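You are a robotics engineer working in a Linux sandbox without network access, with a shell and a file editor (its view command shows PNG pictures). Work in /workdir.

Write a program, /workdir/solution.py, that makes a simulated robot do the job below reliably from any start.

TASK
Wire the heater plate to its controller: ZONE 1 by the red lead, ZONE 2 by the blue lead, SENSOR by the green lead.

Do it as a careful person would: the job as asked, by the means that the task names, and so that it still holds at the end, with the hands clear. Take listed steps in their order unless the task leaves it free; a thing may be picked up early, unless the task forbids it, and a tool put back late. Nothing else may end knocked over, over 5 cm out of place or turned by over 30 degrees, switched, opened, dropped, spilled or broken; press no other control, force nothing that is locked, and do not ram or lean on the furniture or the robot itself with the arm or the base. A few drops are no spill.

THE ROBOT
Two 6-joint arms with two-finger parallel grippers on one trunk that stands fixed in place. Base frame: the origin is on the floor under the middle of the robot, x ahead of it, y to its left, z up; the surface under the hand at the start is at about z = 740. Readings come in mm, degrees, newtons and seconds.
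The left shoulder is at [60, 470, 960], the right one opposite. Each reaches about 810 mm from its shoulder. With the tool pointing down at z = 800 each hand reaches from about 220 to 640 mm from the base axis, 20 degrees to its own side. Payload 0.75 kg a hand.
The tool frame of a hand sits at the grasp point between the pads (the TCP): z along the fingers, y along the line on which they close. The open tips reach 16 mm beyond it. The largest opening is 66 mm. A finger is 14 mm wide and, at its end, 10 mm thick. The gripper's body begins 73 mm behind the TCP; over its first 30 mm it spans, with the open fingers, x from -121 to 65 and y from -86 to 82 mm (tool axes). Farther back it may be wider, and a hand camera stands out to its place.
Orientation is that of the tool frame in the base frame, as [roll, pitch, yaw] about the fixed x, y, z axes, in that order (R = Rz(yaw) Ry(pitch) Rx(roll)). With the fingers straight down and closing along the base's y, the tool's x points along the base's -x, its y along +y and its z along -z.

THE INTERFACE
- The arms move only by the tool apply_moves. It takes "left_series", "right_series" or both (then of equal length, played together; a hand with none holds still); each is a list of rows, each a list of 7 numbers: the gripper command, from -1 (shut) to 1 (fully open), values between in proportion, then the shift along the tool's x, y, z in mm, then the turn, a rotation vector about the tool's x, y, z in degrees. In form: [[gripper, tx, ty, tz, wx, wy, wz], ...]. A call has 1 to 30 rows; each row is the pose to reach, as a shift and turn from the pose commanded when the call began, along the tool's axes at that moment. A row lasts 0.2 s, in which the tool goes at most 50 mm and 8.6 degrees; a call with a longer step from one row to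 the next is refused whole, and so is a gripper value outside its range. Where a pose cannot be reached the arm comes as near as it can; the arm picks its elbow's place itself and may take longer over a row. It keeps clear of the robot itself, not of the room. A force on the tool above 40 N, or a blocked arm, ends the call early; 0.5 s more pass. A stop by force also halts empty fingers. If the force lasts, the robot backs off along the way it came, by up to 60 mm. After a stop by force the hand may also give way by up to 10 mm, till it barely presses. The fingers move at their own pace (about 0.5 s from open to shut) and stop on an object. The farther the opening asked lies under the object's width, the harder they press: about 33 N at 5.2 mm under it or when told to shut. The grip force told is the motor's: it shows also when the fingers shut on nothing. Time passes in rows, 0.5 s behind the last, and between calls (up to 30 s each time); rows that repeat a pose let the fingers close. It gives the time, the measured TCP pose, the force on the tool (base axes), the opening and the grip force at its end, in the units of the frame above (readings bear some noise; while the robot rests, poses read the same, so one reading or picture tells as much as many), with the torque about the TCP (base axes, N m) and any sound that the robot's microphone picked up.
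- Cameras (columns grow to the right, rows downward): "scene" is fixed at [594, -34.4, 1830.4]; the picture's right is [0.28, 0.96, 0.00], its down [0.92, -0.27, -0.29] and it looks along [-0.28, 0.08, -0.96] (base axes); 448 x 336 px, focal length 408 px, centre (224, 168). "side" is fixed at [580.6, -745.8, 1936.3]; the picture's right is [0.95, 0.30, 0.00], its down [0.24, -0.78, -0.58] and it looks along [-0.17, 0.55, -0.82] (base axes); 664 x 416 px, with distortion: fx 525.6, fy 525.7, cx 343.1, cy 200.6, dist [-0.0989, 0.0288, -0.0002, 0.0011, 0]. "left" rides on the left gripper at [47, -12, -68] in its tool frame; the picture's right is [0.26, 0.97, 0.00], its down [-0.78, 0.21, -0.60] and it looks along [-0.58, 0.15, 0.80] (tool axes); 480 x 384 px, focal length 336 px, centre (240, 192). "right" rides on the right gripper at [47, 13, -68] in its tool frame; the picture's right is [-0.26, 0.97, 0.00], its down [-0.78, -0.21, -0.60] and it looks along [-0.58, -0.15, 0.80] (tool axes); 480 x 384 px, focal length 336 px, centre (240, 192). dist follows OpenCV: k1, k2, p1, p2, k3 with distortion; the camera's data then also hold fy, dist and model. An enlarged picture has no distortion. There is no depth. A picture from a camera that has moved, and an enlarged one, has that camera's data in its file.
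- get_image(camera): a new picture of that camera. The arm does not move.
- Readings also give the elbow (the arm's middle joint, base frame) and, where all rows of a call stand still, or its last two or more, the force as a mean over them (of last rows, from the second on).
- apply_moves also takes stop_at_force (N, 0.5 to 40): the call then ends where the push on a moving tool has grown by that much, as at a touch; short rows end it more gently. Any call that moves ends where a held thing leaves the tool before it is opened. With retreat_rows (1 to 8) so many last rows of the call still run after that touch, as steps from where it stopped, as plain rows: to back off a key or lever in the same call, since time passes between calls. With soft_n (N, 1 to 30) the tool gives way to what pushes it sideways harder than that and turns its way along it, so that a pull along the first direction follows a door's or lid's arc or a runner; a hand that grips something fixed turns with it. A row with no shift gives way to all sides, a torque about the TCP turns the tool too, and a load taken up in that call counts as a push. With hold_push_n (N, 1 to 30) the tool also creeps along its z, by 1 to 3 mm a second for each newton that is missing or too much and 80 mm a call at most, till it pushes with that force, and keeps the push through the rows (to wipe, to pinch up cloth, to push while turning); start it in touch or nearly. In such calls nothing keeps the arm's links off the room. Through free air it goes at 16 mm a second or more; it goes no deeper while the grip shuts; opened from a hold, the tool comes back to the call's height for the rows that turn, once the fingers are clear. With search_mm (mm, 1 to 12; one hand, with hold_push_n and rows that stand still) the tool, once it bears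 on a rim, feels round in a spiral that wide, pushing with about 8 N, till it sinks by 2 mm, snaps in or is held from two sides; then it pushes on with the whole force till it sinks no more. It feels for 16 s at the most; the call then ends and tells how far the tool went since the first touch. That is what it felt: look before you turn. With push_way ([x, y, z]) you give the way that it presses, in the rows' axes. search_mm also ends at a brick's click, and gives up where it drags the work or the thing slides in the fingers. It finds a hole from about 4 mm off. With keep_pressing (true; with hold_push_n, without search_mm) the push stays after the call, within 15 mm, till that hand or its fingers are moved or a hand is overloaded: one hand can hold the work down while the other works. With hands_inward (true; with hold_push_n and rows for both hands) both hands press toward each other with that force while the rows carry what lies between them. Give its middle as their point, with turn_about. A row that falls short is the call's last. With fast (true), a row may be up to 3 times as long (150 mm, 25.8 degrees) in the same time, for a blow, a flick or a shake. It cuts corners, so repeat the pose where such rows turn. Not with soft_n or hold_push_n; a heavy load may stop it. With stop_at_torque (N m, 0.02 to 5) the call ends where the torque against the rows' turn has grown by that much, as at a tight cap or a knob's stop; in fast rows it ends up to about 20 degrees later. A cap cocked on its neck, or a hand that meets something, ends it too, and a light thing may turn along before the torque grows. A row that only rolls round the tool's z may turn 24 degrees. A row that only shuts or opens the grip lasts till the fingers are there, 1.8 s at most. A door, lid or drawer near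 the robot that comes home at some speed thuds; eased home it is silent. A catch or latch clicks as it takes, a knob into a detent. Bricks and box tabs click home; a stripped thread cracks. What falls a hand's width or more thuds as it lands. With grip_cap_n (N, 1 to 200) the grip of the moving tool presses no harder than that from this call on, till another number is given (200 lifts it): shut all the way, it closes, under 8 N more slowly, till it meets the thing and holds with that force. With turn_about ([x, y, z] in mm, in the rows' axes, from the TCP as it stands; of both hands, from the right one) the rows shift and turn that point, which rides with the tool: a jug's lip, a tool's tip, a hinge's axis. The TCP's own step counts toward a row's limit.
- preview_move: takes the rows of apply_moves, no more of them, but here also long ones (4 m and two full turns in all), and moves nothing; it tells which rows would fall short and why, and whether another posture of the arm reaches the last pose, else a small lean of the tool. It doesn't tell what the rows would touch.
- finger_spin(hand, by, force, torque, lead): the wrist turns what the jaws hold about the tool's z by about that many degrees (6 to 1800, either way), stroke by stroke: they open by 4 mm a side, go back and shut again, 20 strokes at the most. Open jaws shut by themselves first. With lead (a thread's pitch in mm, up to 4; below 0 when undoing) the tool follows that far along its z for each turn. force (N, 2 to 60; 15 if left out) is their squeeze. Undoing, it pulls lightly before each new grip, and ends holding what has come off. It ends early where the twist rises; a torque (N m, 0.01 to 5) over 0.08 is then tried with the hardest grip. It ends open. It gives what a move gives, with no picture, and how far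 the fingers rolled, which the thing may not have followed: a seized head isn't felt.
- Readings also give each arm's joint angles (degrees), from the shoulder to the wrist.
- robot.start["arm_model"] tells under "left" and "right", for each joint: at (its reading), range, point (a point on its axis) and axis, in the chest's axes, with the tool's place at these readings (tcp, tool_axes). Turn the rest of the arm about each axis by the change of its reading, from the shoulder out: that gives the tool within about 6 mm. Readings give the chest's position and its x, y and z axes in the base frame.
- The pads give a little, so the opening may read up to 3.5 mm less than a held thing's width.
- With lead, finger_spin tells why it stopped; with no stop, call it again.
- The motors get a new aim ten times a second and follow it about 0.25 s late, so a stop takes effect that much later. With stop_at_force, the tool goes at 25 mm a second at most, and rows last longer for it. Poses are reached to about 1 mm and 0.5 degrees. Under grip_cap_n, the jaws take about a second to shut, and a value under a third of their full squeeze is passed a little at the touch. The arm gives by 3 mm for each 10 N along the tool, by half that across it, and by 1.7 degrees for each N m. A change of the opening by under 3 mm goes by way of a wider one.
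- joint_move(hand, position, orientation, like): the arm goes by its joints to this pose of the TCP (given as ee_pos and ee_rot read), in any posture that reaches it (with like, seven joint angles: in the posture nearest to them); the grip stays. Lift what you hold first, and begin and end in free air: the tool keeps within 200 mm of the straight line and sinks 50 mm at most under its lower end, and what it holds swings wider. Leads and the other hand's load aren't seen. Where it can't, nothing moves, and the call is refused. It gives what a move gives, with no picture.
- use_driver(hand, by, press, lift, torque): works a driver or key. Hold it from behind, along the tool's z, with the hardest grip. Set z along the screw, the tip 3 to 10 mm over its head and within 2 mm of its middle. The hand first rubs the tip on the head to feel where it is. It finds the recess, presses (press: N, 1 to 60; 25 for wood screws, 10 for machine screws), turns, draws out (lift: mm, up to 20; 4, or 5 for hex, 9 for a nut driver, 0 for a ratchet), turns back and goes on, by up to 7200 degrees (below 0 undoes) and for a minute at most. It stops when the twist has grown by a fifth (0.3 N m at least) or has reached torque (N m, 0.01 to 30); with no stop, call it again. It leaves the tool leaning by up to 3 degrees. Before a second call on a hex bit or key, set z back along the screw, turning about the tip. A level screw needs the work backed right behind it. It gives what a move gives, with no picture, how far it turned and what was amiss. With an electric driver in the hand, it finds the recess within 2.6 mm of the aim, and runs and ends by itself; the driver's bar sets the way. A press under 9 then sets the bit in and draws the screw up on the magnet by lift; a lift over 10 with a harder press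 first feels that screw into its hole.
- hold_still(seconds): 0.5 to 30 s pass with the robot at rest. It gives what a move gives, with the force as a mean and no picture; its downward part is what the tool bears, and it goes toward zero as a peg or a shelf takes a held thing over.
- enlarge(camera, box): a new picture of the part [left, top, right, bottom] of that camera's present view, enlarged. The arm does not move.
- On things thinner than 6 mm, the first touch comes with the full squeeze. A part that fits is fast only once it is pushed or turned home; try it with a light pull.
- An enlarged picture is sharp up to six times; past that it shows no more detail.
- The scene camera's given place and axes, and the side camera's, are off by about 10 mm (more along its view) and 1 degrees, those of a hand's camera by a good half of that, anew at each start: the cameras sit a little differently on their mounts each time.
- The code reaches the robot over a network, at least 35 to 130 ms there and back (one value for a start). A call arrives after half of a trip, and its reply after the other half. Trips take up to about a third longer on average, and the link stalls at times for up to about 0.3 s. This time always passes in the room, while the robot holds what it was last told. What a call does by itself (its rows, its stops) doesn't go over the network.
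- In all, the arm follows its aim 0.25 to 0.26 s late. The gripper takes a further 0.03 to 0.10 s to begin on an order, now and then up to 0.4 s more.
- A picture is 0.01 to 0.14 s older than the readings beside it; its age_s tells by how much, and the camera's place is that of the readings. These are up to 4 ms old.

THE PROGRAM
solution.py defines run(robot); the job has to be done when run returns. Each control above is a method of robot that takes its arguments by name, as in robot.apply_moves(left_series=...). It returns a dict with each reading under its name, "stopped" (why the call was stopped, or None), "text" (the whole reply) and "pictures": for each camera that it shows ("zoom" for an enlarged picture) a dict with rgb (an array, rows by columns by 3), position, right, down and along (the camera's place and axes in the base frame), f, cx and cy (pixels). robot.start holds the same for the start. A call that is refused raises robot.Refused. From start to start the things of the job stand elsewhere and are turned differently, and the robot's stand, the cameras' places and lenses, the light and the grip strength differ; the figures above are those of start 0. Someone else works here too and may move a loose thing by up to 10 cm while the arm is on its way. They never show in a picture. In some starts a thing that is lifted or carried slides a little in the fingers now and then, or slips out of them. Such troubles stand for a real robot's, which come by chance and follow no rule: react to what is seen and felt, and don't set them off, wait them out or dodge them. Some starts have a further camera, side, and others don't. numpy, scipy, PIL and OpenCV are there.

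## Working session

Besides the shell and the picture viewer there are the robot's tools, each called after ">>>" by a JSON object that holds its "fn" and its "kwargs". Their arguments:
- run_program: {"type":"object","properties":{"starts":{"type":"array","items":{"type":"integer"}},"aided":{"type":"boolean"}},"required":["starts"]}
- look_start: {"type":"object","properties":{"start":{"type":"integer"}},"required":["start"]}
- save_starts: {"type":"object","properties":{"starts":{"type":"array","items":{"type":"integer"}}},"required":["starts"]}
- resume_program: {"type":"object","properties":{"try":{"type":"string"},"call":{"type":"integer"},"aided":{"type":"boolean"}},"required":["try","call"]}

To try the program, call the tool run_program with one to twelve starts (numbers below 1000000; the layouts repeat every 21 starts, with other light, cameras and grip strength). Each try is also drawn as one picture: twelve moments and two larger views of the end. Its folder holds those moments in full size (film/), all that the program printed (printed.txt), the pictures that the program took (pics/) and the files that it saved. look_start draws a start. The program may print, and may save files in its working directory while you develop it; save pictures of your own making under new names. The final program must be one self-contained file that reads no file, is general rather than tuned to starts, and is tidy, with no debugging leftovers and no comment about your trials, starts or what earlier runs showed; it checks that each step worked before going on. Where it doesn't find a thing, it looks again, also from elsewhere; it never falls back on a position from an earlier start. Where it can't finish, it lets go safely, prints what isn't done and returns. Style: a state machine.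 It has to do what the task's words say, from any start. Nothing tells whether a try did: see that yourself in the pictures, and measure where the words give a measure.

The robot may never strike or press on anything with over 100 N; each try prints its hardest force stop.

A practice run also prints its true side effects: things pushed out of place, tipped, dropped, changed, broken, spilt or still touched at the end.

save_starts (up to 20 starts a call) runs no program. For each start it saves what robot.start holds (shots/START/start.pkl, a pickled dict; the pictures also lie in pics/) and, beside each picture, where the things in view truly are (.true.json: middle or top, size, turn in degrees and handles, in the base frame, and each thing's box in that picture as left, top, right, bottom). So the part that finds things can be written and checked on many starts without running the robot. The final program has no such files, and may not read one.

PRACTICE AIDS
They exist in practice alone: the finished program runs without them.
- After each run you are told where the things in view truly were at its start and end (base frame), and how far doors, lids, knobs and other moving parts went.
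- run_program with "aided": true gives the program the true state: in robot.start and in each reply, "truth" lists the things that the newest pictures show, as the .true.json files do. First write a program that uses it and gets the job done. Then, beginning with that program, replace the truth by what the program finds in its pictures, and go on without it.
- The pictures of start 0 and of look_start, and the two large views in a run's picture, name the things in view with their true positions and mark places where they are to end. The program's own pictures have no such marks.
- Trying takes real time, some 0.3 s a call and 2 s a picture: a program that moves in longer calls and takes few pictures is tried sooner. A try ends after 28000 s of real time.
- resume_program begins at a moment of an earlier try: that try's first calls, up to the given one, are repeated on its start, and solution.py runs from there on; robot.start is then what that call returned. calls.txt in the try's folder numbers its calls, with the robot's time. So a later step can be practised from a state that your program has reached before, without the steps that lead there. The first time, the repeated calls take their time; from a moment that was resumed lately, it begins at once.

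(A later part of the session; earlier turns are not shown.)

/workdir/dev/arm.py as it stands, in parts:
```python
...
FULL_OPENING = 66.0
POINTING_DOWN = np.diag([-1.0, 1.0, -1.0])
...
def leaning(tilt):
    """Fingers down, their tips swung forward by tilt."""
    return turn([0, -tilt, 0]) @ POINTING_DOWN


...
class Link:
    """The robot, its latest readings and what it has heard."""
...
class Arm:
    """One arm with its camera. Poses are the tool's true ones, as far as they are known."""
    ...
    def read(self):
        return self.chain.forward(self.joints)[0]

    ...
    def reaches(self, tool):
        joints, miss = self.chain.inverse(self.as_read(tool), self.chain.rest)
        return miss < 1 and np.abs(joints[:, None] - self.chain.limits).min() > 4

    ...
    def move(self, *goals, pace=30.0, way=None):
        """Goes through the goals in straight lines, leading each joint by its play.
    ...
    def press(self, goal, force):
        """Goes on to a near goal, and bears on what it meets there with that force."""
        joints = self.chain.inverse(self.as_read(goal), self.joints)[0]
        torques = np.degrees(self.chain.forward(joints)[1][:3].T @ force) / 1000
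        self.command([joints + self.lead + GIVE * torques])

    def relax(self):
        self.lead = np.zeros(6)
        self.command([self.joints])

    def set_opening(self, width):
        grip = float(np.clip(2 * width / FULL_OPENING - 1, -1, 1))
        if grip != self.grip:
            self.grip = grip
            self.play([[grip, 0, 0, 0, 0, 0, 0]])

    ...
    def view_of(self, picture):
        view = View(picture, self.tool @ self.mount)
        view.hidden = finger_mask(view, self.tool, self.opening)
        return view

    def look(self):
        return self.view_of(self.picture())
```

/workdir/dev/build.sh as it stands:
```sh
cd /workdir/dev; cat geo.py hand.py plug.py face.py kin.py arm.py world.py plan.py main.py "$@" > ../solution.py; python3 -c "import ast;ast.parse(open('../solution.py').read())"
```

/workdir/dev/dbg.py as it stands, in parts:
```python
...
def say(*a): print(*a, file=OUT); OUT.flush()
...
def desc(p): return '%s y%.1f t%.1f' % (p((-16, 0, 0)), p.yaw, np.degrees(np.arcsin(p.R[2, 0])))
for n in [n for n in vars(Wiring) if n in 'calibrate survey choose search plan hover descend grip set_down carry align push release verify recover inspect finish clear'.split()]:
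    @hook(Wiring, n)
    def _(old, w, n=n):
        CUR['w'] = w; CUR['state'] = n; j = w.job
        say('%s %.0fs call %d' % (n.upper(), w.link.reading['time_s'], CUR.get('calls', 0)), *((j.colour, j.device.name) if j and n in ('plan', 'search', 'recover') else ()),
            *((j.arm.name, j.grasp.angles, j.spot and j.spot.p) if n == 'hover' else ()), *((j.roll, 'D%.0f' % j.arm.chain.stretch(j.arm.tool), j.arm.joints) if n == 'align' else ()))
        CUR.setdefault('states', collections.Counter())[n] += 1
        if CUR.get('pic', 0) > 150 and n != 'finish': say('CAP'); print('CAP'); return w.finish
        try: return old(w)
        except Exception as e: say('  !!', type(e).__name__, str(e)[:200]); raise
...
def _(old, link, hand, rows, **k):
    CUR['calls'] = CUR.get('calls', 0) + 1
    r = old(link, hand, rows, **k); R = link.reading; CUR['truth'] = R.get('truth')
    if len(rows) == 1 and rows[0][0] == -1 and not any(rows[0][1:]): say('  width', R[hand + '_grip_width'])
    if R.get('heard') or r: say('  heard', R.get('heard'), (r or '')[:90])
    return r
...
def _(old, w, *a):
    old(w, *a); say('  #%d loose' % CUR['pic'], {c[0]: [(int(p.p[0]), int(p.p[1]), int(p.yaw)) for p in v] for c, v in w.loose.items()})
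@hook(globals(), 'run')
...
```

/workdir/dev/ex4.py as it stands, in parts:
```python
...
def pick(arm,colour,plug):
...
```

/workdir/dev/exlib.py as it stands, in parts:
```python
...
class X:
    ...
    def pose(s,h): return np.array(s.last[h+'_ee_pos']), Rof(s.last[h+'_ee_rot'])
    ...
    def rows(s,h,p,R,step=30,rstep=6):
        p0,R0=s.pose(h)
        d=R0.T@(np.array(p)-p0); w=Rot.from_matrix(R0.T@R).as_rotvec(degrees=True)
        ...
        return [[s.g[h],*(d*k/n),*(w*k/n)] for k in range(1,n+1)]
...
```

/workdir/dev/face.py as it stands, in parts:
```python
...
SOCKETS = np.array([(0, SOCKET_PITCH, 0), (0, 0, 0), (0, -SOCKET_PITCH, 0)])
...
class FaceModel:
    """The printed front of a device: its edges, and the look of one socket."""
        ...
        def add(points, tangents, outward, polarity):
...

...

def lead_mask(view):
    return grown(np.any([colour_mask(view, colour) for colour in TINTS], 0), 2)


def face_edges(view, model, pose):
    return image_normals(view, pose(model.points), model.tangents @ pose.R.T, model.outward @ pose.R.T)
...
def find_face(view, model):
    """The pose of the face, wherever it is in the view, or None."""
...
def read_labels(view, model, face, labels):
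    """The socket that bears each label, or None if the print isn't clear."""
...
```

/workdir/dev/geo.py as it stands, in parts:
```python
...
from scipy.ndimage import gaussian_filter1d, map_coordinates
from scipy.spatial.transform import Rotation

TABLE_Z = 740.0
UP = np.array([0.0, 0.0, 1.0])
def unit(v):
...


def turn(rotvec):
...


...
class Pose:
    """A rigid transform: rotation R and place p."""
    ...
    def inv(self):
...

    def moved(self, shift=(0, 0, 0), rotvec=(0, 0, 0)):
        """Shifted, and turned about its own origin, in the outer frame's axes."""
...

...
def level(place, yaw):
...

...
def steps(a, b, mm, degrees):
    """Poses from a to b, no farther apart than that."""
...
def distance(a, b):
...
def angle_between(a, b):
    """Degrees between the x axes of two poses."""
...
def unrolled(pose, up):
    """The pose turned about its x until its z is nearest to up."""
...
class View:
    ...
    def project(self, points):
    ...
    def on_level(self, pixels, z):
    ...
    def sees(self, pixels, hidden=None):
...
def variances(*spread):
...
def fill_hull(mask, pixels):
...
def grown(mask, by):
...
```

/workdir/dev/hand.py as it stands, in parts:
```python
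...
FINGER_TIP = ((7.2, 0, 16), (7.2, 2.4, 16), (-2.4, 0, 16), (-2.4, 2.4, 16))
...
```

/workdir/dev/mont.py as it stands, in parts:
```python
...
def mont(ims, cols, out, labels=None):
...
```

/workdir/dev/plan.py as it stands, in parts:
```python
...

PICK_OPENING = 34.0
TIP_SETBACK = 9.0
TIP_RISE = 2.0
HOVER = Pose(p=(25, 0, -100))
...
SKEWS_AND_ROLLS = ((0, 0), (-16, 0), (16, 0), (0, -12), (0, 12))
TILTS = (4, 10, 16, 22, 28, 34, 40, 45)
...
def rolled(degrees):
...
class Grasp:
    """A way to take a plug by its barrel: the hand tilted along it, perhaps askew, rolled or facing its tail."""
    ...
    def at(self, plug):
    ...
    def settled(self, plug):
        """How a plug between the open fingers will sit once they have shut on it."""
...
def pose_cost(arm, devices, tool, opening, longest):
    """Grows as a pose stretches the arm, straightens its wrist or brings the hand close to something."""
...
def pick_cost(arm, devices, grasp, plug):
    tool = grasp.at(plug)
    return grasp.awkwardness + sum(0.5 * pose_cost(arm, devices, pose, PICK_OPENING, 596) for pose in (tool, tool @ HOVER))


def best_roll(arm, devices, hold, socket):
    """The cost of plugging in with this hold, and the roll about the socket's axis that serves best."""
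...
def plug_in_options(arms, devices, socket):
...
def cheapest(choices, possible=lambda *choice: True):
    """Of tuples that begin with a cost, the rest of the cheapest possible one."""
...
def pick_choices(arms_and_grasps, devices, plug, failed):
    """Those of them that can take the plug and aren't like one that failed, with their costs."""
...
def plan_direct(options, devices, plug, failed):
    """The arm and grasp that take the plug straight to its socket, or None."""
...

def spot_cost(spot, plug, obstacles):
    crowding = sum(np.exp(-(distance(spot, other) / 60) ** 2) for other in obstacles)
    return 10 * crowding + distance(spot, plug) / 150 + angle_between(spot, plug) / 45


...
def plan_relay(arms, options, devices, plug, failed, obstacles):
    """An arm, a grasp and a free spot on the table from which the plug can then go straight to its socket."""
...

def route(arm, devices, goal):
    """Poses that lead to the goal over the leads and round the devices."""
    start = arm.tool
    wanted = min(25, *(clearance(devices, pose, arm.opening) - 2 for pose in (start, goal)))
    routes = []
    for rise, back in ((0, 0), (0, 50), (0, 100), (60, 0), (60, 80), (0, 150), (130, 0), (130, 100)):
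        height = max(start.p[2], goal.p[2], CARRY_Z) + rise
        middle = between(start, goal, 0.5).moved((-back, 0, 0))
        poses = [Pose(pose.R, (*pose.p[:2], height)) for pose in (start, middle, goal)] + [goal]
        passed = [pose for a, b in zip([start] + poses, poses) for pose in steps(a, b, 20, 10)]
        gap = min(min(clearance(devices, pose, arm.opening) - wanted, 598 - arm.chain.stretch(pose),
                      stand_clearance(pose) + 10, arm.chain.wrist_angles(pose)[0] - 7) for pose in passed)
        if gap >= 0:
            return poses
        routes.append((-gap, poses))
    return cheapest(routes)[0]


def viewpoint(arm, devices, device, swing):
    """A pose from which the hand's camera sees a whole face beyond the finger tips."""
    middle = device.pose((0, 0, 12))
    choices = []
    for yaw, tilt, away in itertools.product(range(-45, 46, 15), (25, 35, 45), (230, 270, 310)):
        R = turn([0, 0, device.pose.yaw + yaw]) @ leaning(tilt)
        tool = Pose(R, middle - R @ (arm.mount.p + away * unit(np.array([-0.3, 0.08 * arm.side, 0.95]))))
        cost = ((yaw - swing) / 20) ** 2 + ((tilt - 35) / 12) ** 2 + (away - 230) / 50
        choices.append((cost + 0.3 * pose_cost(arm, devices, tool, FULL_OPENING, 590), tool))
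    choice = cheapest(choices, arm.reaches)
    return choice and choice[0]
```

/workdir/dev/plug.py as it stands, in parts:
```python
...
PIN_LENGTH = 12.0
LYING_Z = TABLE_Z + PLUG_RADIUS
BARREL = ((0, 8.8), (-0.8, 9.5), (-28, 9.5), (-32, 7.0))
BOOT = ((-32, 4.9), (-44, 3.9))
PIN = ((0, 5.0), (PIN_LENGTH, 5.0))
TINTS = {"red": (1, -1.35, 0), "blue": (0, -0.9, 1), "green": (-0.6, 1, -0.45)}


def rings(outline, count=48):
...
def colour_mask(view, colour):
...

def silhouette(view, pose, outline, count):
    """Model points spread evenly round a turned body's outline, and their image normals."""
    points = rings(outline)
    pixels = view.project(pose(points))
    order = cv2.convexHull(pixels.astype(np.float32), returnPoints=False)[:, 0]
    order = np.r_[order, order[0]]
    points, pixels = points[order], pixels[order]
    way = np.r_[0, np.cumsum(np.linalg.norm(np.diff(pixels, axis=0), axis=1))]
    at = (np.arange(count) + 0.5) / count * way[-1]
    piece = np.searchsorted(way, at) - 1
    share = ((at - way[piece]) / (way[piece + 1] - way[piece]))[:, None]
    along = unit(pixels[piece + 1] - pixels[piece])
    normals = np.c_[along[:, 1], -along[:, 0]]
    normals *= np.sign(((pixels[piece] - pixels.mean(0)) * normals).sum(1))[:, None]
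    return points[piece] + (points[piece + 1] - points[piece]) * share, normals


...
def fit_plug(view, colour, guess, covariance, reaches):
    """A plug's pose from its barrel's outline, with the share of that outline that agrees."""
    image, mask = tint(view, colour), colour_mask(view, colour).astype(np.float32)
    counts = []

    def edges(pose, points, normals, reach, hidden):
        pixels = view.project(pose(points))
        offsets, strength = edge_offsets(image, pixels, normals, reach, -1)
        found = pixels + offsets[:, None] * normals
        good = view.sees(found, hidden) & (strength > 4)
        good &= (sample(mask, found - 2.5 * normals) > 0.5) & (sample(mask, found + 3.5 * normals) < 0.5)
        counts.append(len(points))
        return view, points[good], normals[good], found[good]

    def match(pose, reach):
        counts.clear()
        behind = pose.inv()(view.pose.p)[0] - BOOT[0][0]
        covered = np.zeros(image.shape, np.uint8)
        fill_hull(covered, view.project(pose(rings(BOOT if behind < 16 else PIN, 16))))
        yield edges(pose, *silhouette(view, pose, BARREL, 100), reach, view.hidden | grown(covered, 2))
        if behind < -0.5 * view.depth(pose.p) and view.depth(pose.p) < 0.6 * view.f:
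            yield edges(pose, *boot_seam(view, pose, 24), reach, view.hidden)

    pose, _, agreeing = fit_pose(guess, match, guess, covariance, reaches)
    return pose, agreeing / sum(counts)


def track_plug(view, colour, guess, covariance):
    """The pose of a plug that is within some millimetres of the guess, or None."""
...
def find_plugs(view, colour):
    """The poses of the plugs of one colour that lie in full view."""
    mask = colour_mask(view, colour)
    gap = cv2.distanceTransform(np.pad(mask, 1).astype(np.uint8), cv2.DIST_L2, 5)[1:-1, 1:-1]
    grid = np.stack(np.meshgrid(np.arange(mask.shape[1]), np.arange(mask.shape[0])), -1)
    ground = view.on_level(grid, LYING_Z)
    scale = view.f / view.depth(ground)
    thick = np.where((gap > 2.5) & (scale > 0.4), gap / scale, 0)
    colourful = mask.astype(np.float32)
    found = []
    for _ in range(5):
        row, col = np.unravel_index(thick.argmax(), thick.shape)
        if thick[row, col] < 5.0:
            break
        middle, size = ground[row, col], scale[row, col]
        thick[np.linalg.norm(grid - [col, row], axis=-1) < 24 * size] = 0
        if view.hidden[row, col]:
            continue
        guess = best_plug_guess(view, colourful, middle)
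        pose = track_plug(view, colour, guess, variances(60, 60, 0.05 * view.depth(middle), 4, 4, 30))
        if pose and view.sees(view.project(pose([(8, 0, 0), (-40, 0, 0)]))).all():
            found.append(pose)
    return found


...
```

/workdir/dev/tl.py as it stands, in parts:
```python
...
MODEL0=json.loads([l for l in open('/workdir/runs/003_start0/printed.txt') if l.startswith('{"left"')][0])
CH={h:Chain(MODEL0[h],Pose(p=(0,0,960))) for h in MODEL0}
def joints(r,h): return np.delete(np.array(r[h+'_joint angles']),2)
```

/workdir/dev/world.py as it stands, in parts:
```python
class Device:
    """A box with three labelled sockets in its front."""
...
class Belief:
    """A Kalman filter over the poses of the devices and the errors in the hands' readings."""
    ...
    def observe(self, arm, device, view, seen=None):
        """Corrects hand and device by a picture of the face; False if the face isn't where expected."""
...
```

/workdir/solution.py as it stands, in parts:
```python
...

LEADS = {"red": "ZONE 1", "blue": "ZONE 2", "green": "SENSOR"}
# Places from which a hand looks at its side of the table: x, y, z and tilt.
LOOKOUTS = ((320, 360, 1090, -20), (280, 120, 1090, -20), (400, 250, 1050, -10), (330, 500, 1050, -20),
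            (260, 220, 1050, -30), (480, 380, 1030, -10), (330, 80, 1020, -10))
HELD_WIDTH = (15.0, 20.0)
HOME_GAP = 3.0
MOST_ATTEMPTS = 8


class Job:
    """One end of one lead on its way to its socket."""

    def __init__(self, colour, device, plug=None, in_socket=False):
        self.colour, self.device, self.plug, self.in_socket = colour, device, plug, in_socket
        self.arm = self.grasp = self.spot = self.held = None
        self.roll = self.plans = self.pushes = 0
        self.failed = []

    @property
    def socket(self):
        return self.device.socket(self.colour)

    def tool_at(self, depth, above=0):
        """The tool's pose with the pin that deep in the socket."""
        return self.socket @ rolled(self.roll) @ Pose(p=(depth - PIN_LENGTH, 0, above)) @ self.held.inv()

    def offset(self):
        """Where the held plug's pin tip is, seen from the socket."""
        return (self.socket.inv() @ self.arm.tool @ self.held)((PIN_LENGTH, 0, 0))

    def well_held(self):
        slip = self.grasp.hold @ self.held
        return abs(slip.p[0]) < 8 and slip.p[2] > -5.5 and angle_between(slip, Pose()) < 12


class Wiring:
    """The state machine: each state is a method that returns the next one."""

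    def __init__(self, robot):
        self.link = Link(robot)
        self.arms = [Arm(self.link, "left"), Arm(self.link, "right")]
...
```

View /workdir/dev/v.png

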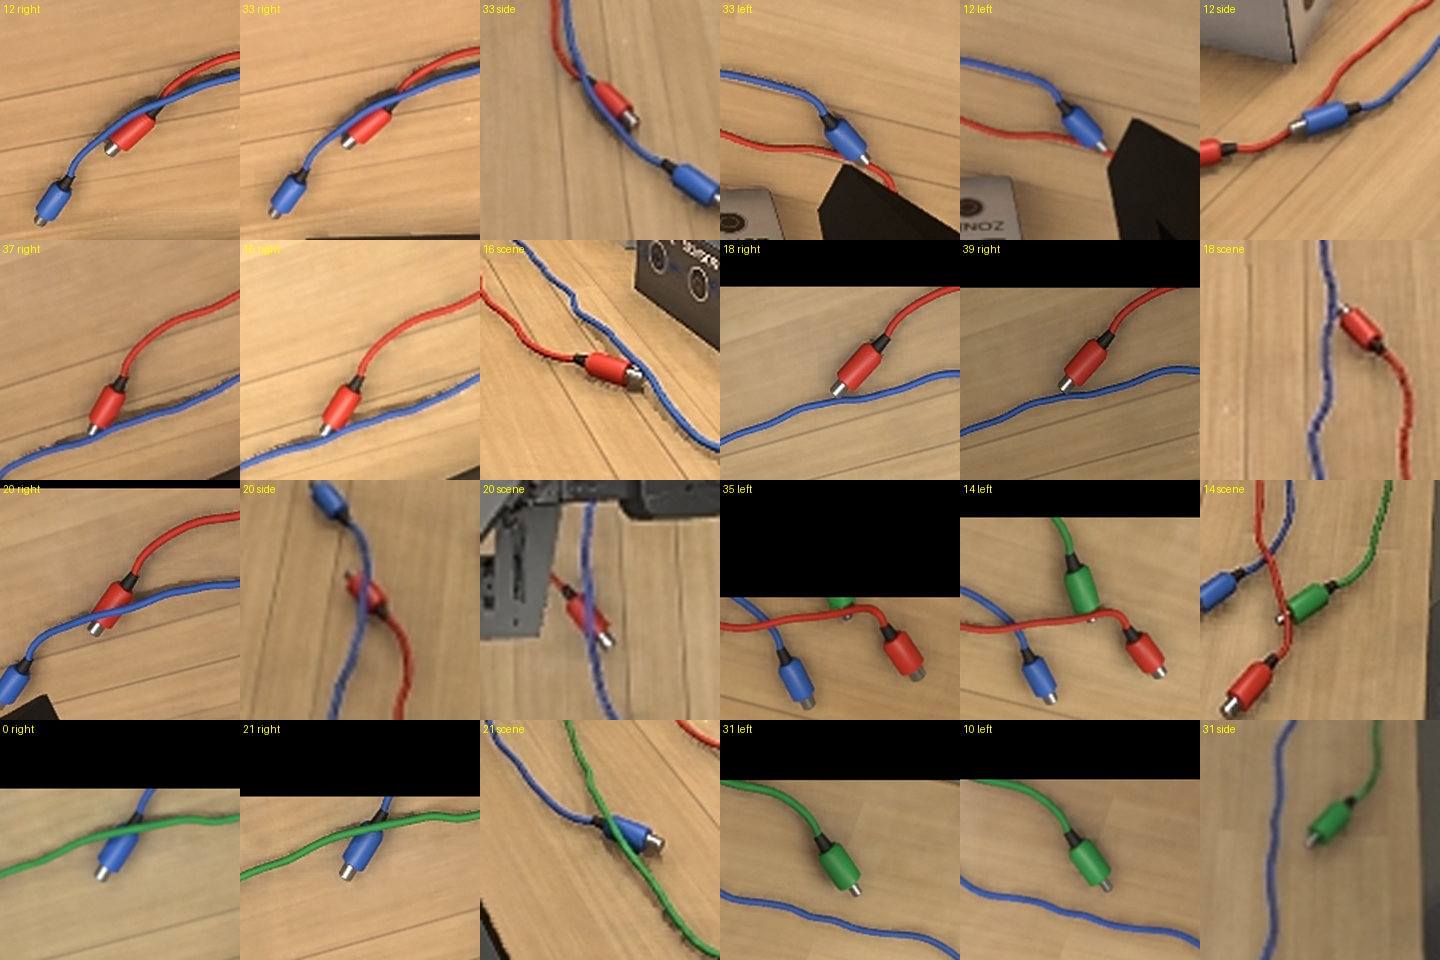

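```bash
cd /workdir/dev && mkdir -p bak1 && cp *.py bak1/ && python3 - <<'E'
import re
def sub(f,a,b,n=1):
    s=open(f).read(); assert s.count(a)>=1,(f,a); assert n!=1 or s.count(a)==1,(f,a,s.count(a)); open(f,'w').write(s.replace(a,b))
sub('geo.py','from scipy.spatial.transform','from scipy.spatial.distance import cdist\nfrom scipy.spatial.transform')
# ---- plug.py: other leads hide
sub('plug.py','''def silhouette(''','''def lead_mask(view, but=None):
    """Where leads and their plugs are in the picture, but for those of one colour."""
    return grown(np.any([colour_mask(view, colour) for colour in TINTS if colour != but], 0), 2)


def silhouette(''')
sub('face.py','''def lead_mask(view):
    return grown(np.any([colour_mask(view, colour) for colour in TINTS], 0), 2)


''','')
sub('plug.py','''    counts = []

''','''    others, counts = lead_mask(view, colour), []

''')
sub('plug.py','good = view.sees(found, hidden) & (strength > 4)','good = view.sees(found, hidden | others) & (strength > 4)')
sub('plug.py','counts.append(len(points))','counts.append(len(points) - 0.6 * (view.sees(pixels) & ~view.sees(pixels, others)).sum())')
sub('plug.py','''    mask = colour_mask(view, colour)
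    gap =''','''    mask = colour_mask(view, colour)
    mask |= lead_mask(view, colour) & ~grown(~grown(mask, 9), 9)
    gap =''')
open('plug.py','a').write('''

def crossing_lead(view, plug, colour):
    """The colour of a lead that is where the fingers would take the plug, and its side of the plug; or None."""
    zone = np.zeros(view.grey.shape, np.uint8)
    fill_hull(zone, view.project(plug(np.r_[rings(BARREL, 12), list(itertools.product((-22, -6), (-17, 17), [-6]))])))
    found = {other: np.argwhere(colour_mask(view, other) & (zone > 0) & ~view.hidden) for other in TINTS if other != colour}
    other = max(found, key=lambda other: len(found[other]))
    if len(found[other]) < 0.05 * zone.sum():
        return None
    place = view.on_level(found[other].mean(0)[::-1], plug.p[2] + 15)
    return other, np.sign(plug.inv()(place)[1])
''')
# ---- world.py: leads
open('world.py','a').write('''

LEADS = {"red": "ZONE 1", "blue": "ZONE 2", "green": "SENSOR"}
LEAD_LENGTH = 530.0
BOW_MARGIN = 55.0


def lead_line(a, b):
    """How a lead runs between plugs with these poses, seen from above."""
    t = np.linspace(0, 1, 30)[:, None]
    weights = np.hstack([(1 - t) ** 3, 3 * (1 - t) ** 2 * t, 3 * (1 - t) * t ** 2, t ** 3])
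    for bulge in range(60, 400, 20):
        guides = [BOOT_END, BOOT_END - (bulge, 0, 0)]
        line = weights @ np.r_[a(guides), b(guides[::-1])][:, :2]
        if np.linalg.norm(np.diff(line, axis=0), axis=1).sum() > LEAD_LENGTH:
            break
    return line


def nearness(places, others, scale):
    return sum(np.exp(-(cdist(places, other).min() / scale) ** 2) for other in others)


class Leads:
    """Where the loose plugs were last seen, and from that how the leads lie."""

    def __init__(self, devices):
        self.devices = devices
        self.loose = {colour: [] for colour in LEADS}

    def seated(self, colour):
        return [device.socket(colour) for device in self.devices if colour in device.seated]

    def remember(self, colour, plug):
        self.forget(colour, plug)
        farthest_first = sorted(self.loose[colour], key=lambda other: -distance(other, plug))
        self.loose[colour] = ([plug] + farthest_first)[:2 - len(self.seated(colour))]

    def forget(self, colour, plug):
        self.loose[colour] = [other for other in self.loose[colour] if distance(other, plug) > 130]

    def bow_gap(self, colour, plug):
        """How far a plug lies outside the bow that this lead makes once it is wired."""
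        a, b = (device.socket(colour) for device in self.devices)
        outline = np.r_[[a.p[:2]], lead_line(a, b), [b.p[:2]]].astype(np.float32)
        return -cv2.pointPolygonTest(outline, plug(MIDDLE)[:2].tolist(), True)

    def under_bow(self, colour):
        """The plugs of later leads that this one would cover, with their colours."""
        later = list(LEADS)[list(LEADS).index(colour) + 1:]
        return [(other, plug) for other in later for plug in self.loose[other] if self.bow_gap(colour, plug) < BOW_MARGIN]

    def spots(self, colour, plug):
        """The best places to lay this plug, with their costs: near by, in the open, its lead on no other plug."""
        earlier = list(LEADS)[:list(LEADS).index(colour)]
        ends = {other: self.loose[other] + self.seated(other) for other in LEADS}
        far_ends = [end for end in ends.pop(colour) if distance(end, plug) > 130][-1:]
        lines = [lead_line(*pair) for pair in ends.values() if len(pair) == 2]
        plugs = [[end(MIDDLE)[:2]] for other in ends for end in self.loose[other]]

        def cost(spot):
            place = [spot(MIDDLE)[:2]]
            total = distance(spot, plug) / 100 + angle_between(spot, plug) / 30
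            total += 14 * nearness(place, plugs, 60) + 5 * nearness(place, lines, 35)
            total += sum(30 * np.exp(-max(self.bow_gap(other, spot), -20) / 35) for other in earlier)
            for end in far_ends:
                span, old_span = (np.linalg.norm(pose(BOOT_END) - end(BOOT_END)) for pose in (spot, plug))
                total += 12 * nearness(lead_line(spot, end), plugs, 45)
                total += max(span - LEAD_LENGTH + 80, 0) / 3 if self.seated(colour) else abs(span - old_span) / 60
            return total

        grid = itertools.product(range(290, 471, 30), range(-390, 481, 30), (-55, -28, 0, 28, 55))
        spots = [level((x, y, LYING_Z), yaw) for x, y, yaw in grid]
        return sorted(((cost(spot), spot) for spot in spots if 50 < distance(spot, plug) < 330), key=lambda s: s[0])
''')
sub('plug.py','''PIN = ((0, 5.0), (PIN_LENGTH, 5.0))
''','''PIN = ((0, 5.0), (PIN_LENGTH, 5.0))
MIDDLE = np.array([-16.0, 0, 0])
BOOT_END = np.array([BOOT[1][0], 0, 0])
''')
# ---- plan.py
s=open('plan.py').read()
a=s.index('def spot_cost('); b=s.index('def route(')
s=s[:a]+'''def plan_relay(arms, options, devices, plug, failed, spots):
    """An arm, a grasp and one of the spots, from which the plug can then go straight to its socket."""
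    grasps = [Grasp(tilt, *how, backward) for tilt, how, backward in itertools.product(TILTS, SKEWS_AND_ROLLS, (False, True))]
    picks = pick_choices(itertools.product(arms, grasps), devices, plug, failed)
    picks = list(itertools.islice((pick for pick in picks if pick[1].reaches(pick[2].at(plug))), 10))
    ways_on = [(cost, arm, Grasp(tilt)) for cost, arm, tilt in options]
    choices = []
    for spot_cost, spot in spots:
        onward = min(cost + pick_cost(arm, devices, grasp, spot) for cost, arm, grasp in ways_on)
        if np.isfinite(onward):
            choices += [(spot_cost + 0.5 * (cost + onward + pose_cost(arm, devices, spot @ grasp.hold, PICK_OPENING, 590)),
                         arm, grasp, spot) for cost, arm, grasp in picks]
        if len(choices) > 500:
            break
    return cheapest(choices, lambda arm, grasp, spot: arm.reaches(spot @ grasp.hold))


def spot_for(arm, devices, held, spots):
    """That one of the spots on which this hand lays its plug best."""
    return min(spots, key=lambda s: s[0] + min(pose_cost(arm, devices, s[1] @ held.inv(), PICK_OPENING, 590), 1000))[1]


'''+s[b:]
a=s.index('def viewpoint(')
s=s[:a]+'''def viewpoint(arm, devices, place, heading, lean):
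    """A pose, about so turned and tilted, from which the hand's camera sees the place beyond the finger tips."""
    choices = []
    for swing, tilt, away in itertools.product(range(-60, 61, 15), (-10, 0, 10), (230, 270, 310)):
        R = turn([0, 0, heading + swing]) @ leaning(lean + tilt)
        tool = Pose(R, place - R @ (arm.mount.p + away * unit(np.array([-0.3, 0.08 * arm.side, 0.95]))))
        cost = (swing / 20) ** 2 + (tilt / 12) ** 2 + (away - 230) / 50
        choices.append((cost + 0.3 * pose_cost(arm, devices, tool, FULL_OPENING, 590), tool))
    choice = cheapest(choices, arm.reaches)
    return choice and choice[0]
'''
s=s.replace('''PICK_OPENING = 34.0
''','''PICK_OPENING = 34.0
HOVER_OPENING = 52.0
''')
s=s.replace('''    return grasp.awkwardness + sum(0.5 * pose_cost(arm, devices, pose, PICK_OPENING, 596) for pose in (tool, tool @ HOVER))''',
'''    stages = ((tool, PICK_OPENING), (tool @ HOVER, HOVER_OPENING))
    return grasp.awkwardness + sum(0.5 * pose_cost(arm, devices, *stage, 596) for stage in stages)''')
open('plan.py','w').write(s)
E
cat > main.py <<'E'


# Places from which a hand looks at its side of the table: x, y, z and tilt.
LOOKOUTS = ((320, 360, 1090, -20), (280, 120, 1090, -20), (400, 250, 1050, -10), (330, 500, 1050, -20),
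            (260, 220, 1050, -30), (480, 380, 1030, -10), (330, 80, 1020, -10))
HELD_WIDTH = (15.0, 20.0)
HOME_GAP = 3.0
MOST_ATTEMPTS = 8
MOST_MOVES_ASIDE = 3


class Job:
    """One end of one lead on its way to its socket, or only out of the way."""

    def __init__(self, colour, device, plug=None, in_socket=False, aside=False):
        self.colour, self.device, self.plug, self.in_socket, self.aside = colour, device, plug, in_socket, aside
        self.arm = self.grasp = self.spot = self.held = self.seen_by = self.crossing = None
        self.roll = self.plans = self.pushes = 0
        self.failed = []

    @property
    def socket(self):
        return self.device.socket(self.colour)

    def tool_at(self, depth, above=0):
        """The tool's pose with the pin that deep in the socket."""
        return self.socket @ rolled(self.roll) @ Pose(p=(depth - PIN_LENGTH, 0, above)) @ self.held.inv()

    def offset(self):
        """Where the held plug's pin tip is, seen from the socket."""
        return (self.socket.inv() @ self.arm.tool @ self.held)((PIN_LENGTH, 0, 0))

    def well_held(self):
        slip = self.grasp.hold @ self.held
        return abs(slip.p[0]) < 8 and slip.p[2] > -5.5 and angle_between(slip, Pose()) < 12


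class Wiring:
    """The state machine: each state is a method that returns the next one."""

    def __init__(self, robot):
        self.link = Link(robot)
        self.arms = [Arm(self.link, "left"), Arm(self.link, "right")]
        self.devices = [Device("controller", FaceModel(False, -42, 84), (150, 200, 130)),
                        Device("heater plate", FaceModel(True, -44.2, 36), (220, 230, 84))]
        self.belief = Belief(self.arms, self.devices)
        self.leads = Leads(self.devices)
        self.attempts = collections.Counter()
        self.moves_aside = collections.Counter()
        self.job = self.working = None

    def run(self):
        state, stops = self.calibrate, 0
        while state:
            try:
                state = state()
            except (Stopped, self.link.robot.Refused):
                stops += 1
                state = self.recover if stops < 30 else None
        for device, colour in itertools.product(self.devices, LEADS):
            if colour not in device.seated:
                print(f"Not done: the {colour} lead isn't in {LEADS[colour]} of the {device.name}.")

    # Moving and looking

    def travel(self, arm, goal, **options):
        if self.working not in (None, arm):
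            self.park(self.working)
        self.working = arm
        arm.move(*route(arm, self.devices, goal), **options)

    def park(self, arm):
        arm.move(*route(arm, self.devices, Pose(POINTING_DOWN, (300, 380 * arm.side, 1000))), pace=45)
        self.working = None

    def let_go(self, arm):
        arm.set_opening(PICK_OPENING - 4)
        above = arm.tool.moved(20 * UP)
        arm.move(above, above.moved(30 * UP) @ Pose(p=(10, 0, -20)), pace=15)

    def look_from(self, arm, tool):
        self.travel(arm, tool, pace=45)
        arm.set_opening(FULL_OPENING)
        return arm.look()

    def look_down(self, arm, x, y, z, tilt):
        return self.look_from(arm, Pose(leaning(tilt), (x, y * arm.side, z)))

    def face_viewpoint(self, arm, device, swing):
        return device.pose and viewpoint(arm, self.devices, device.pose((0, 0, 12)), device.pose.yaw + swing, 35)

    def arms_for(self, device):
        return sorted(self.arms, key=lambda arm: arm.side * (50 - device.pose.p[1]))

    def lying_plugs(self, view, colour):
        def lies_free(plug):
            ray = unit(plug(MIDDLE) - view.pose.p)
            seated = [np.linalg.norm(np.cross(ray, socket(MIDDLE) - view.pose.p)) < 35 for socket in self.leads.seated(colour)]
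            return (not any(seated) and -30 < plug.p[2] - TABLE_Z < 55 and 150 < plug.p[0] < 800
                    and min(d.gap([plug(MIDDLE)]) for d in self.devices) > -15)

        return [unrolled(plug, UP) for plug in find_plugs(view, colour) if lies_free(plug)]

    def note_plugs(self, view):
        """Remembers the plugs that lie in the view, and returns them by colour."""
        seen = collections.defaultdict(list)
        for colour in LEADS:
            for plug in self.lying_plugs(view, colour):
                seen[colour].append(level(view.on_level(view.project(plug.p), LYING_Z), plug.yaw))
                self.leads.remember(colour, seen[colour][-1])
        return seen

    def see_plug(self, view, within):
        """Measures the job's plug anew; False if it isn't within that distance of where it was."""
        job, plugs = self.job, []
        if job.in_socket or within < 30:
            plug = track_plug(view, job.colour, job.plug, variances(5, 5, 5, 3, 3, 5))
            plugs = [unrolled(plug, UP)] if plug else []
        if not plugs and not job.in_socket:
            plugs = self.lying_plugs(view, job.colour)
        near = [plug for plug in plugs if distance(plug, job.plug) < within]
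        if near:
            job.plug = min(near, key=lambda plug: distance(plug, job.plug))
        return bool(near)

    def see_held(self, view):
        """Measures how the plug sits in the fingers; False if it isn't there."""
        job, tool = self.job, self.job.arm.tool
        if not HELD_WIDTH[0] < job.arm.opening < HELD_WIDTH[1]:
            return False
        bare = copy.copy(view)
        bare.hidden = np.zeros_like(view.hidden)
        plug = track_plug(bare, job.colour, tool @ job.held, variances(4, 4, 4, 4, 4, 4))
        if plug:
            held = tool.inv() @ plug
            job.held = unrolled(held, np.cross(held.R[:, 0], (0, 1, 0)) * np.sign(held.R[1, 1]))
        return bool(plug)

    def see_face(self, arm, device, view):
        if self.belief.observe(arm, device, view):
            return True
        seen = find_face(view, device.model)
        if seen is None or read_labels(view, device.model, seen, list(LEADS.values())) is None:
            return False
        self.belief.place(device, seen)
        return self.belief.observe(arm, device, view, seen)

    def see_socket(self, view, device, colour):
        """Notes whether the plug is home; returns its pose if it only hangs in the socket."""
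        socket = device.socket(colour)
        plug = track_plug(view, colour, socket, variances(5, 2, 2, 3, 3, 3))
        device.seated.discard(colour)
        if plug is None or np.linalg.norm(socket.inv()(plug.p)[1:]) > 8:
            return None
        if socket.inv()(plug.p)[0] < -HOME_GAP:
            return unrolled(plug, UP)
        device.seated.add(colour)
        return None

    def read_face(self, arm, device):
        for swing, lookout in zip(itertools.cycle((0, 20, -20)), LOOKOUTS):
            tool = self.face_viewpoint(arm, device, swing)
            view = self.look_from(arm, tool) if tool else self.look_down(arm, *lookout[:2], 1020, 10)
            seen = find_face(view, device.model)
            if seen is None:
                device.pose = None
                continue
            self.belief.place(device, seen)
            places = read_labels(view, device.model, seen, list(LEADS.values()))
            if tool and places is not None and self.belief.observe(arm, device, view, seen):
                device.sockets = dict(zip(LEADS, places))
                return True
        return False

    def begin(self, colour, device, plug, in_socket=False):
        self.attempts[colour, device] += 1
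        self.job = Job(colour, device, plug, in_socket)
        return self.plan

    def begin_aside(self, colour, plug):
        self.moves_aside[colour] += 1
        ends = [d for d in self.devices if colour not in d.seated]
        self.job = Job(colour, min(ends, key=lambda d: distance(d.pose, plug.moved((0, 4 * plug.yaw, 0)))), plug, aside=True)
        return self.plan

    # States

    def calibrate(self):
        """Finds each camera's place on its hand, and roughly the face that lies before it."""
        for arm, device in zip(self.arms, self.devices):
            arm.calibrate()
            seen = find_face(arm.view_of(arm.open_pictures[0]), device.model)
            if seen:
                self.belief.place(device, seen)
        for arm in self.arms:
            self.park(arm)
        return self.read_faces

    def read_faces(self):
        """Reads the labels of each face from near by."""
        for arms, device in zip((self.arms, self.arms[::-1]), self.devices):
            if not device.sockets and not any(self.read_face(arm, device) for arm in arms):
                print(f"The {device.name} wasn't found.")
                return self.finish
        return self.survey

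    def survey(self):
        """Looks over the table for the loose plugs."""
        for arm in sorted(self.arms, key=lambda arm: arm is not self.working):
            for lookout in LOOKOUTS[1::-1]:
                view = self.look_down(arm, *lookout)
                arm.open_pictures.append(view.picture)
                self.note_plugs(view)
            if not self.attempts:
                arm.calibrate()
        return self.choose

    def choose(self):
        """Takes the leads in their order; of each, first the end that leaves the other one slack."""
        for colour in LEADS:
            ends = [d for d in self.devices if colour not in d.seated and self.attempts[colour, d] < MOST_ATTEMPTS]
            if not ends:
                continue
            for other, plug in self.leads.under_bow(colour):
                if self.moves_aside[other] < MOST_MOVES_ASIDE:
                    return self.begin_aside(other, plug)
            plugs = sorted(self.leads.loose[colour], key=lambda plug: -plug.p[1])
            if not plugs:
                self.job = Job(colour, ends[0])
                return self.search
            if len(ends) == 2 and len(plugs) > 1:
                left, right = sorted(ends, key=lambda d: -d.pose.p[1])
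                ways = ((left, plugs[0], plugs[-1]), (right, plugs[-1], plugs[0]))
                device, plug, _ = min(ways, key=lambda way: distance(way[0].socket(colour), way[2]))
            else:
                device, plug = min(itertools.product(ends, plugs), key=lambda way: distance(way[0].socket(colour), way[1]))
            return self.begin(colour, device, plug)
        return self.inspect

    def search(self):
        job = self.job
        for arm in self.arms_for(job.device):
            for lookout in LOOKOUTS:
                if self.note_plugs(self.look_down(arm, *lookout))[job.colour]:
                    return self.choose
        self.attempts[job.colour, job.device] += MOST_ATTEMPTS // 2
        return self.inspect

    def plan(self):
        """Picks arm and grasp, and a spot on the table if the plug doesn't go straight to its socket."""
        job = self.job
        job.plans += 1
        options = plug_in_options(self.arms, self.devices, job.socket)
        choice = not job.aside and plan_direct(options, self.devices, job.plug, job.failed)
        if options and not choice:
            choice = plan_relay(self.arms, options, self.devices, job.plug, job.failed, self.leads.spots(job.colour, job.plug))
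        if not choice or job.plans > 8:
            self.leads.forget(job.colour, job.plug)
            return self.choose
        job.arm, job.grasp, job.spot = (*choice, None)[:3]
        return self.hover if job.in_socket or job.seen_by is job.arm else self.locate

    def locate(self):
        """Looks at the plug from above, and if need be from either side of that."""
        job = self.job
        heading = (job.grasp.at(job.plug) @ Pose(POINTING_DOWN)).yaw
        for beside, swing in ((0, 0), (70, 30), (-70, -30)):
            tool = viewpoint(job.arm, self.devices, job.plug(MIDDLE + (0, beside, 0)), heading + swing, 5)
            seen = self.note_plugs(self.look_from(job.arm, tool))[job.colour] if tool else []
            seen = [plug for plug in seen if distance(plug, job.plug) < 220]
            if seen:
                job.plug, job.seen_by = min(seen, key=lambda plug: distance(plug, job.plug)), job.arm
                return self.plan
        self.leads.forget(job.colour, job.plug)
        return self.choose

    def hover(self):
        """Looks at the plug along the fingers. Another lead that lies on it is first moved aside."""
        job, arm, planned = self.job, self.job.arm, self.job.plug
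        arm.set_opening(HOVER_OPENING)
        self.travel(arm, job.grasp.at(job.plug) @ HOVER)
        view = arm.look()
        if not self.see_plug(view, 150):
            job.failed += [(arm, job.grasp)] * (job.plans > 3)
            job.seen_by = None
            return self.plan
        if distance(planned, job.plug) > 30 or angle_between(planned, job.plug) > 15:
            return self.plan
        job.crossing = crossing_lead(view, job.plug, job.colour)
        if job.crossing and not (job.aside or job.in_socket):
            other = job.crossing[0]
            plugs = sorted(self.leads.loose[other], key=lambda plug: distance(plug, job.plug))
            if plugs and distance(plugs[0], job.plug) < 300 and self.moves_aside[other] < MOST_MOVES_ASIDE:
                return self.begin_aside(other, plugs[0])
        return self.descend

    def descend(self):
        """Goes down by steps. Past a crossing lead the fingers go shut, so that it can't get between them."""
        job, arm = self.job, self.job.arm
        stages = [(0, -25, 12, PICK_OPENING), (0, 0, 13, PICK_OPENING)]
        if job.crossing:
            beside = -10 * job.crossing[1]
            stages[:1] = [(beside, -25, 14, 0), (beside, 0, 23, 0), (0, 0, 23, 0)]
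        for beside, back, rise, opening in stages:
            arm.set_opening(opening)
            tool = job.grasp.at(job.plug) @ Pose(p=(0, 0, back))
            arm.move(tool.moved(beside * job.plug.R[:, 1] + rise * UP), pace=15)
            if not self.see_plug(arm.look(), 25) and opening:
                job.seen_by = None
                self.let_go(arm)
                return self.plan
        for rise in (8, 12, 12):
            goal = job.grasp.at(job.plug)
            arm.move(goal.moved(rise * UP), goal, pace=4)
            self.see_plug(arm.look(), 10)
            miss = job.plug.R.T @ (arm.tool.p - job.grasp.at(job.plug).p)
            if np.all(np.abs(miss) < (4, 4.5, 3)):
                return self.grip
        job.failed.append((arm, job.grasp))
        self.let_go(arm)
        return self.plan

    def grip(self):
        job, arm = self.job, self.job.arm
        job.held = job.grasp.settled(arm.tool.inv() @ job.plug)
        arm.set_opening(0)
        self.leads.remember(job.colour, job.plug)
        if not HELD_WIDTH[0] < arm.opening < HELD_WIDTH[1]:
            return self.recover
        arm.move(arm.tool.moved(-35 * job.socket.R[:, 0] if job.in_socket else 45 * UP), pace=12)
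        job.in_socket = False
        if not self.see_held(arm.look()):
            return self.recover
        self.leads.forget(job.colour, job.plug)
        return self.carry if job.well_held() and not job.spot else self.set_down

    def set_down(self):
        """Lays the plug on the table, to take it anew."""
        job, arm = self.job, self.job.arm
        spot = job.spot or spot_for(arm, self.devices, job.held, self.leads.spots(job.colour, arm.tool @ job.held))
        goal = spot @ job.held.inv()
        goal = goal.moved(max(TABLE_Z - goal(np.array(FINGER_TIP))[:, 2].min(), 0) * UP)
        self.travel(arm, goal.moved(40 * UP), pace=20)
        arm.move(goal.moved(2 * UP), pace=6)
        self.let_go(arm)
        self.leads.remember(job.colour, spot)
        if job.aside:
            return self.survey
        return self.begin(job.colour, job.device, spot) if self.attempts[job.colour, job.device] < MOST_ATTEMPTS else self.choose

    def carry(self):
        job, arm = self.job, self.job.arm
        job.roll = best_roll(arm, self.devices, job.held.inv(), job.socket)[1]
        self.travel(arm, job.tool_at(-36, np.interp(job.grasp.tilt, (25, 45), (85, 55))), pace=20)
        view = arm.look()
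        if not self.see_held(view):
            return self.recover
        self.see_face(arm, job.device, view)
        return self.align

    def align(self):
        job, arm = self.job, self.job.arm
        for depth in (-20, -5, -5, -5, -5)[min(job.pushes, 1):]:
            if not job.well_held():
                return self.set_down
            arm.move(job.tool_at(depth), pace=15, way=job.socket.R[:, 0])
            view = arm.look()
            if not self.see_held(view):
                return self.recover
            seen = self.belief.observe(arm, job.device, view)
            if depth > -10 and seen and np.linalg.norm(job.offset()[1:]) < 1.0:
                break
        return self.push

    def push(self):
        """Goes in along the socket's axis, and bears on with more and more force where the plug resists."""
        job, arm = self.job, self.job.arm
        job.pushes += 1
        self.link.heard = ""
        with contextlib.suppress(Stopped):
            for wanted in range(3, 34, 3):
                depth = min(wanted, max(job.offset()[0], 0) + 3.5)
                arm.press(job.tool_at(depth), 1.3 * (wanted - depth) * job.socket.R[:, 0])
                if "snap" in self.link.heard or (wanted >= 9 and job.offset()[0] < 1.5):
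                    break
        arm.relax()
        if "snap" in self.link.heard or job.offset()[0] > PIN_LENGTH - 1.5:
            return self.release
        arm.move(arm.tool.moved(-(job.offset()[0] + 14) * job.socket.R[:, 0]), pace=5)
        if not self.see_held(arm.look()):
            return self.recover
        return self.align if job.pushes < 4 else self.set_down

    def release(self):
        self.let_go(self.job.arm)
        return self.verify

    def verify(self):
        job = self.job
        job.pushes = 0
        view = job.arm.look()
        self.belief.observe(job.arm, job.device, view)
        hanging = self.see_socket(view, job.device, job.colour)
        if hanging and self.attempts[job.colour, job.device] < MOST_ATTEMPTS:
            return self.begin(job.colour, job.device, hanging, in_socket=True)
        wired = len(self.leads.seated(job.colour)) == len(self.devices)
        return self.survey if wired and any(self.leads.loose.values()) else self.choose

    def recover(self):
        if self.working:
            self.working.relax()
            self.let_go(self.working)
        if self.job and (self.job.pushes or self.job.in_socket):
            return self.verify
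        return self.choose if all(d.sockets for d in self.devices) else self.read_faces

    def inspect(self):
        """Looks at all sockets once more, and takes up again what isn't home."""
        for device in sorted(self.devices, key=lambda d: self.arms_for(d)[0] is not self.working):
            arm = self.arms_for(device)[0]
            hanging = {}
            for swing in (0, 20, -20):
                tool = self.face_viewpoint(arm, device, swing)
                view = tool and self.look_from(arm, tool)
                if view and self.see_face(arm, device, view):
                    hanging = {c: self.see_socket(view, device, c) for c in LEADS if not hanging or c not in device.seated}
                    if len(device.seated) == len(LEADS):
                        break
            for colour, plug in hanging.items():
                if plug and self.attempts[colour, device] < MOST_ATTEMPTS:
                    return self.begin(colour, device, plug, in_socket=True)
        undone = [end for end in itertools.product(LEADS, self.devices) if end[0] not in end[1].seated]
        return self.choose if any(self.attempts[end] < MOST_ATTEMPTS for end in undone) else self.finish

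    def finish(self):
        if self.working:
            self.park(self.working)
        return None


def run(robot):
    Wiring(robot).run()
E
python3 - <<'E'
s=open('/workdir/dev/dbg.py').read()
s=s.replace("'calibrate survey choose","'calibrate read_faces locate survey choose")
s=s.replace("(j.colour, j.device.name) if","(j.colour, j.device.name, 'ASIDE' * j.aside) if")
s=s.replace("j.spot and j.spot.p) if n == 'hover' else ())","j.spot and (j.spot.p[:2], round(j.spot.yaw))) if n == 'hover' else ()), *((j.crossing,) if n == 'descend' and j.crossing else ())")
s=s.replace("old(w, *a); say('  #%d loose' % CUR['pic'], {c[0]: [(int(p.p[0]), int(p.p[1]), int(p.yaw)) for p in v] for c, v in w.loose.items()})","r = old(w, *a); say('  #%d loose' % CUR['pic'], {c[0]: [(int(p.p[0]), int(p.p[1]), int(p.yaw)) for p in v] for c, v in r.items() if v}); return r")
s=s.replace("> 150 and","> 220 and")
s=s.replace("if len(rows) == 1 and rows[0][0] == -1 and not any(rows[0][1:]):","if len(rows) == 1 and CUR['state'] == 'grip' and not any(rows[0][1:]):")
open('/workdir/dev/dbg.py','w').write(s)
E
sh build.sh dbg.py; cat t14.py
```

```text
from tl import *
import time
for f in ('arm','world','plan'): exec(compile(open(f'{f}.py').read(),f,'exec'))
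lay=pickle.load(open('lay.pkl','rb'))
class RB: pass
for s,l in lay.items():
    r=RB(); r.start=pickle.load(open(f'/workdir/shots/{s}/start.pkl','rb')); r.start['arm_model']=MODEL0; link=Link(r)
    arms=[Arm(link,'left'),Arm(link,'right')]
    C=Device('c',None,(150,200,130)); H=Device('h',None,(220,230,84)); D=[C,H]
    C.pose=level(*l['heat controller'][:2]); H.pose=level(*l['heater plate'][:2])
    C.sockets=dict(zip(('red','blue','green'),SOCKETS)); H.sockets=dict(zip(('blue','green','red'),SOCKETS))
    o=f'{s:2d} '; t=time.time()
    for a,d in zip(arms,D): 
        if viewpoint(a,D,d,0) is None: o+=' NOVIEW'
    for c in ('red','blue','green'):
        for d,h in ((C,'left'),(H,'right')):
            plug=level(*l['plugs'][c,h]); opt=plug_in_options(arms,D,d.socket(c))
            if not opt: o+=' NONE'; continue
            ch=plan_direct(opt,D,plug,[])
            if not ch:
                ch=plan_relay(arms,opt,D,plug,[],[])
                if not ch: o+=' NORELAY'; continue
                a,g,spot=ch; o+=f' RELAY({a.name[0]}{g.angles} {spot.p[:2]} {spot.yaw:.0f})'; plug=spot; ch=plan_direct(opt,D,plug,[])
            a,g=ch; roll=best_roll(a,D,g.hold,d.socket(c))[1]; T=d.socket(c)@rolled(roll)@g.hold
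            o+=f' |{a.name[0]} {g.angles[:3]} D{a.chain.stretch(T):.0f}'+('' if a.reaches(T) else '!!')
            d.seated.add(c)
    print(o,'%.0fs'%(time.time()-t))
```

```bash
cd /workdir/dev && cat > t23.py <<'E'
from tl import *
import time
for f in ('arm','world','plan'): exec(compile(open(f'{f}.py').read(),f,'exec'))
lay=pickle.load(open('lay.pkl','rb'))
class RB: pass
COL={'red':(255,60,60),'blue':(60,120,255),'green':(40,200,60)}
ims=[];LB=[]
extra={12:('blue','right'),20:('blue','right'),0:('green','right')}
for s,l in lay.items():
    r=RB(); r.start=pickle.load(open(f'/workdir/shots/{s}/start.pkl','rb')); r.start['arm_model']=MODEL0; link=Link(r)
    arms=[Arm(link,'left'),Arm(link,'right')]
    C=Device('c',None,(150,200,130)); H=Device('h',None,(220,230,84)); D=[C,H]
    C.pose=level(*l['heat controller'][:2]); H.pose=level(*l['heater plate'][:2])
    C.sockets=dict(zip(('red','blue','green'),SOCKETS)); H.sockets=dict(zip(('blue','green','red'),SOCKETS))
    L=Leads(D); pl={k:level(*v) for k,v in l['plugs'].items()}
    for (c,h),p in pl.items(): L.remember(c,p)
    im=np.full((270,450,3),40,np.uint8); px=lambda p:(int((560-p[1])*0.45),int((760-p[0])*0.45))
    for d,w,dd in ((C,100,150),(H,110,220)): cv2.polylines(im,[np.array([px(d.pose(p)) for p in ((0,w,0),(dd,w,0),(dd,-w,0),(0,-w,0))])],True,(200,200,200))
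    o=f'{s} '; t=time.time(); todo=[(extra[s][0],pl[extra[s]])] if s in extra else []
    n=0
    for k in range(4):
        todo=todo or L.under_bow('red')
        if not todo: break
        c,p=todo[0]; todo=[]; n+=1
        d=min(D,key=lambda d: distance(d.pose,p.moved((0,4*p.yaw,0))))
        ch=plan_relay(arms,plug_in_options(arms,D,d.socket(c)),D,p,[],L.spots(c,p))
        if not ch: o+=' NONE'; break
        cv2.line(im,px(p((8,0,0))),px(p((-40,0,0))),COL[c],2); cv2.arrowedLine(im,px(p.p),px(ch[2].p),(255,255,0),1)
        L.forget(c,p); L.remember(c,ch[2]); o+=f' {c} {d.name} {ch[0].name} {ch[1].angles} {ch[2].p[:2]} gap {L.bow_gap("red",ch[2]):.0f};'
    print(o,[(c,int(L.bow_gap('blue',p))) for c,p in L.under_bow('blue')],'%.1fs'%(time.time()-t))
    for c in LEADS:
        if c!='green': cv2.polylines(im,[np.array([px(p) for p in lead_line(C.socket(c),H.socket(c))])],False,COL[c],1)
        for e in L.loose[c]: cv2.line(im,px(e((8,0,0))),px(e((-40,0,0))),COL[c],7)
        cv2.polylines(im,[np.array([px(p) for p in lead_line(*L.loose[c])])],False,COL[c],2)
    if n: ims.append(im); LB.append(s)
mont(ims,4,'v.png',LB)
E
python3 t23.py
```

```text
0  green h right [22  0  0  0] [ 320. -330.] gap 235; green c left [28  0  0  0] [320. 240.] gap 73; [] 3.5s
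1  [] 0.0s
2  [] 0.0s
3  blue c left [28  0  0  0] [320. 210.] gap 93; [] 1.4s
4  blue h right [22  0  0  0] [ 320. -150.] gap 128; [] 1.5s
5  blue c left [28  0  0  0] [320. 300.] gap 67; [] 1.8s
6  blue c left [28  0  0  0] [320. 300.] gap 130; [] 1.8s
7  [] 0.0s
8  blue h right [22  0  0  0] [ 320. -210.] gap 69; [] 1.8s
9  [] 0.0s
10  blue h right [22  0  0  0] [ 380. -270.] gap 126; [] 1.9s
11  [] 0.0s
12  blue h right [34 16  0  0] [380. -90.] gap 116; [] 1.7s
13  [] 0.0s
14  [] 0.0s
15  blue c left [22  0  0  0] [440. 390.] gap 119; [] 1.5s
16  blue c left [ 28 -16   0   0] [320.  90.] gap 98; [] 1.7s
17  blue c left [22  0  0  0] [320. 180.] gap 53; blue c left [10  0  0  0] [290. 120.] gap 74; [] 3.4s
18  blue c left [22  0  0  0] [380. 180.] gap 79; [] 1.7s
19  [] 0.0s
20  blue h right [22  0  0  0] [ 470. -360.] gap 188; blue c left [28  0  0  0] [410. 270.] gap 72; [] 3.5s
```

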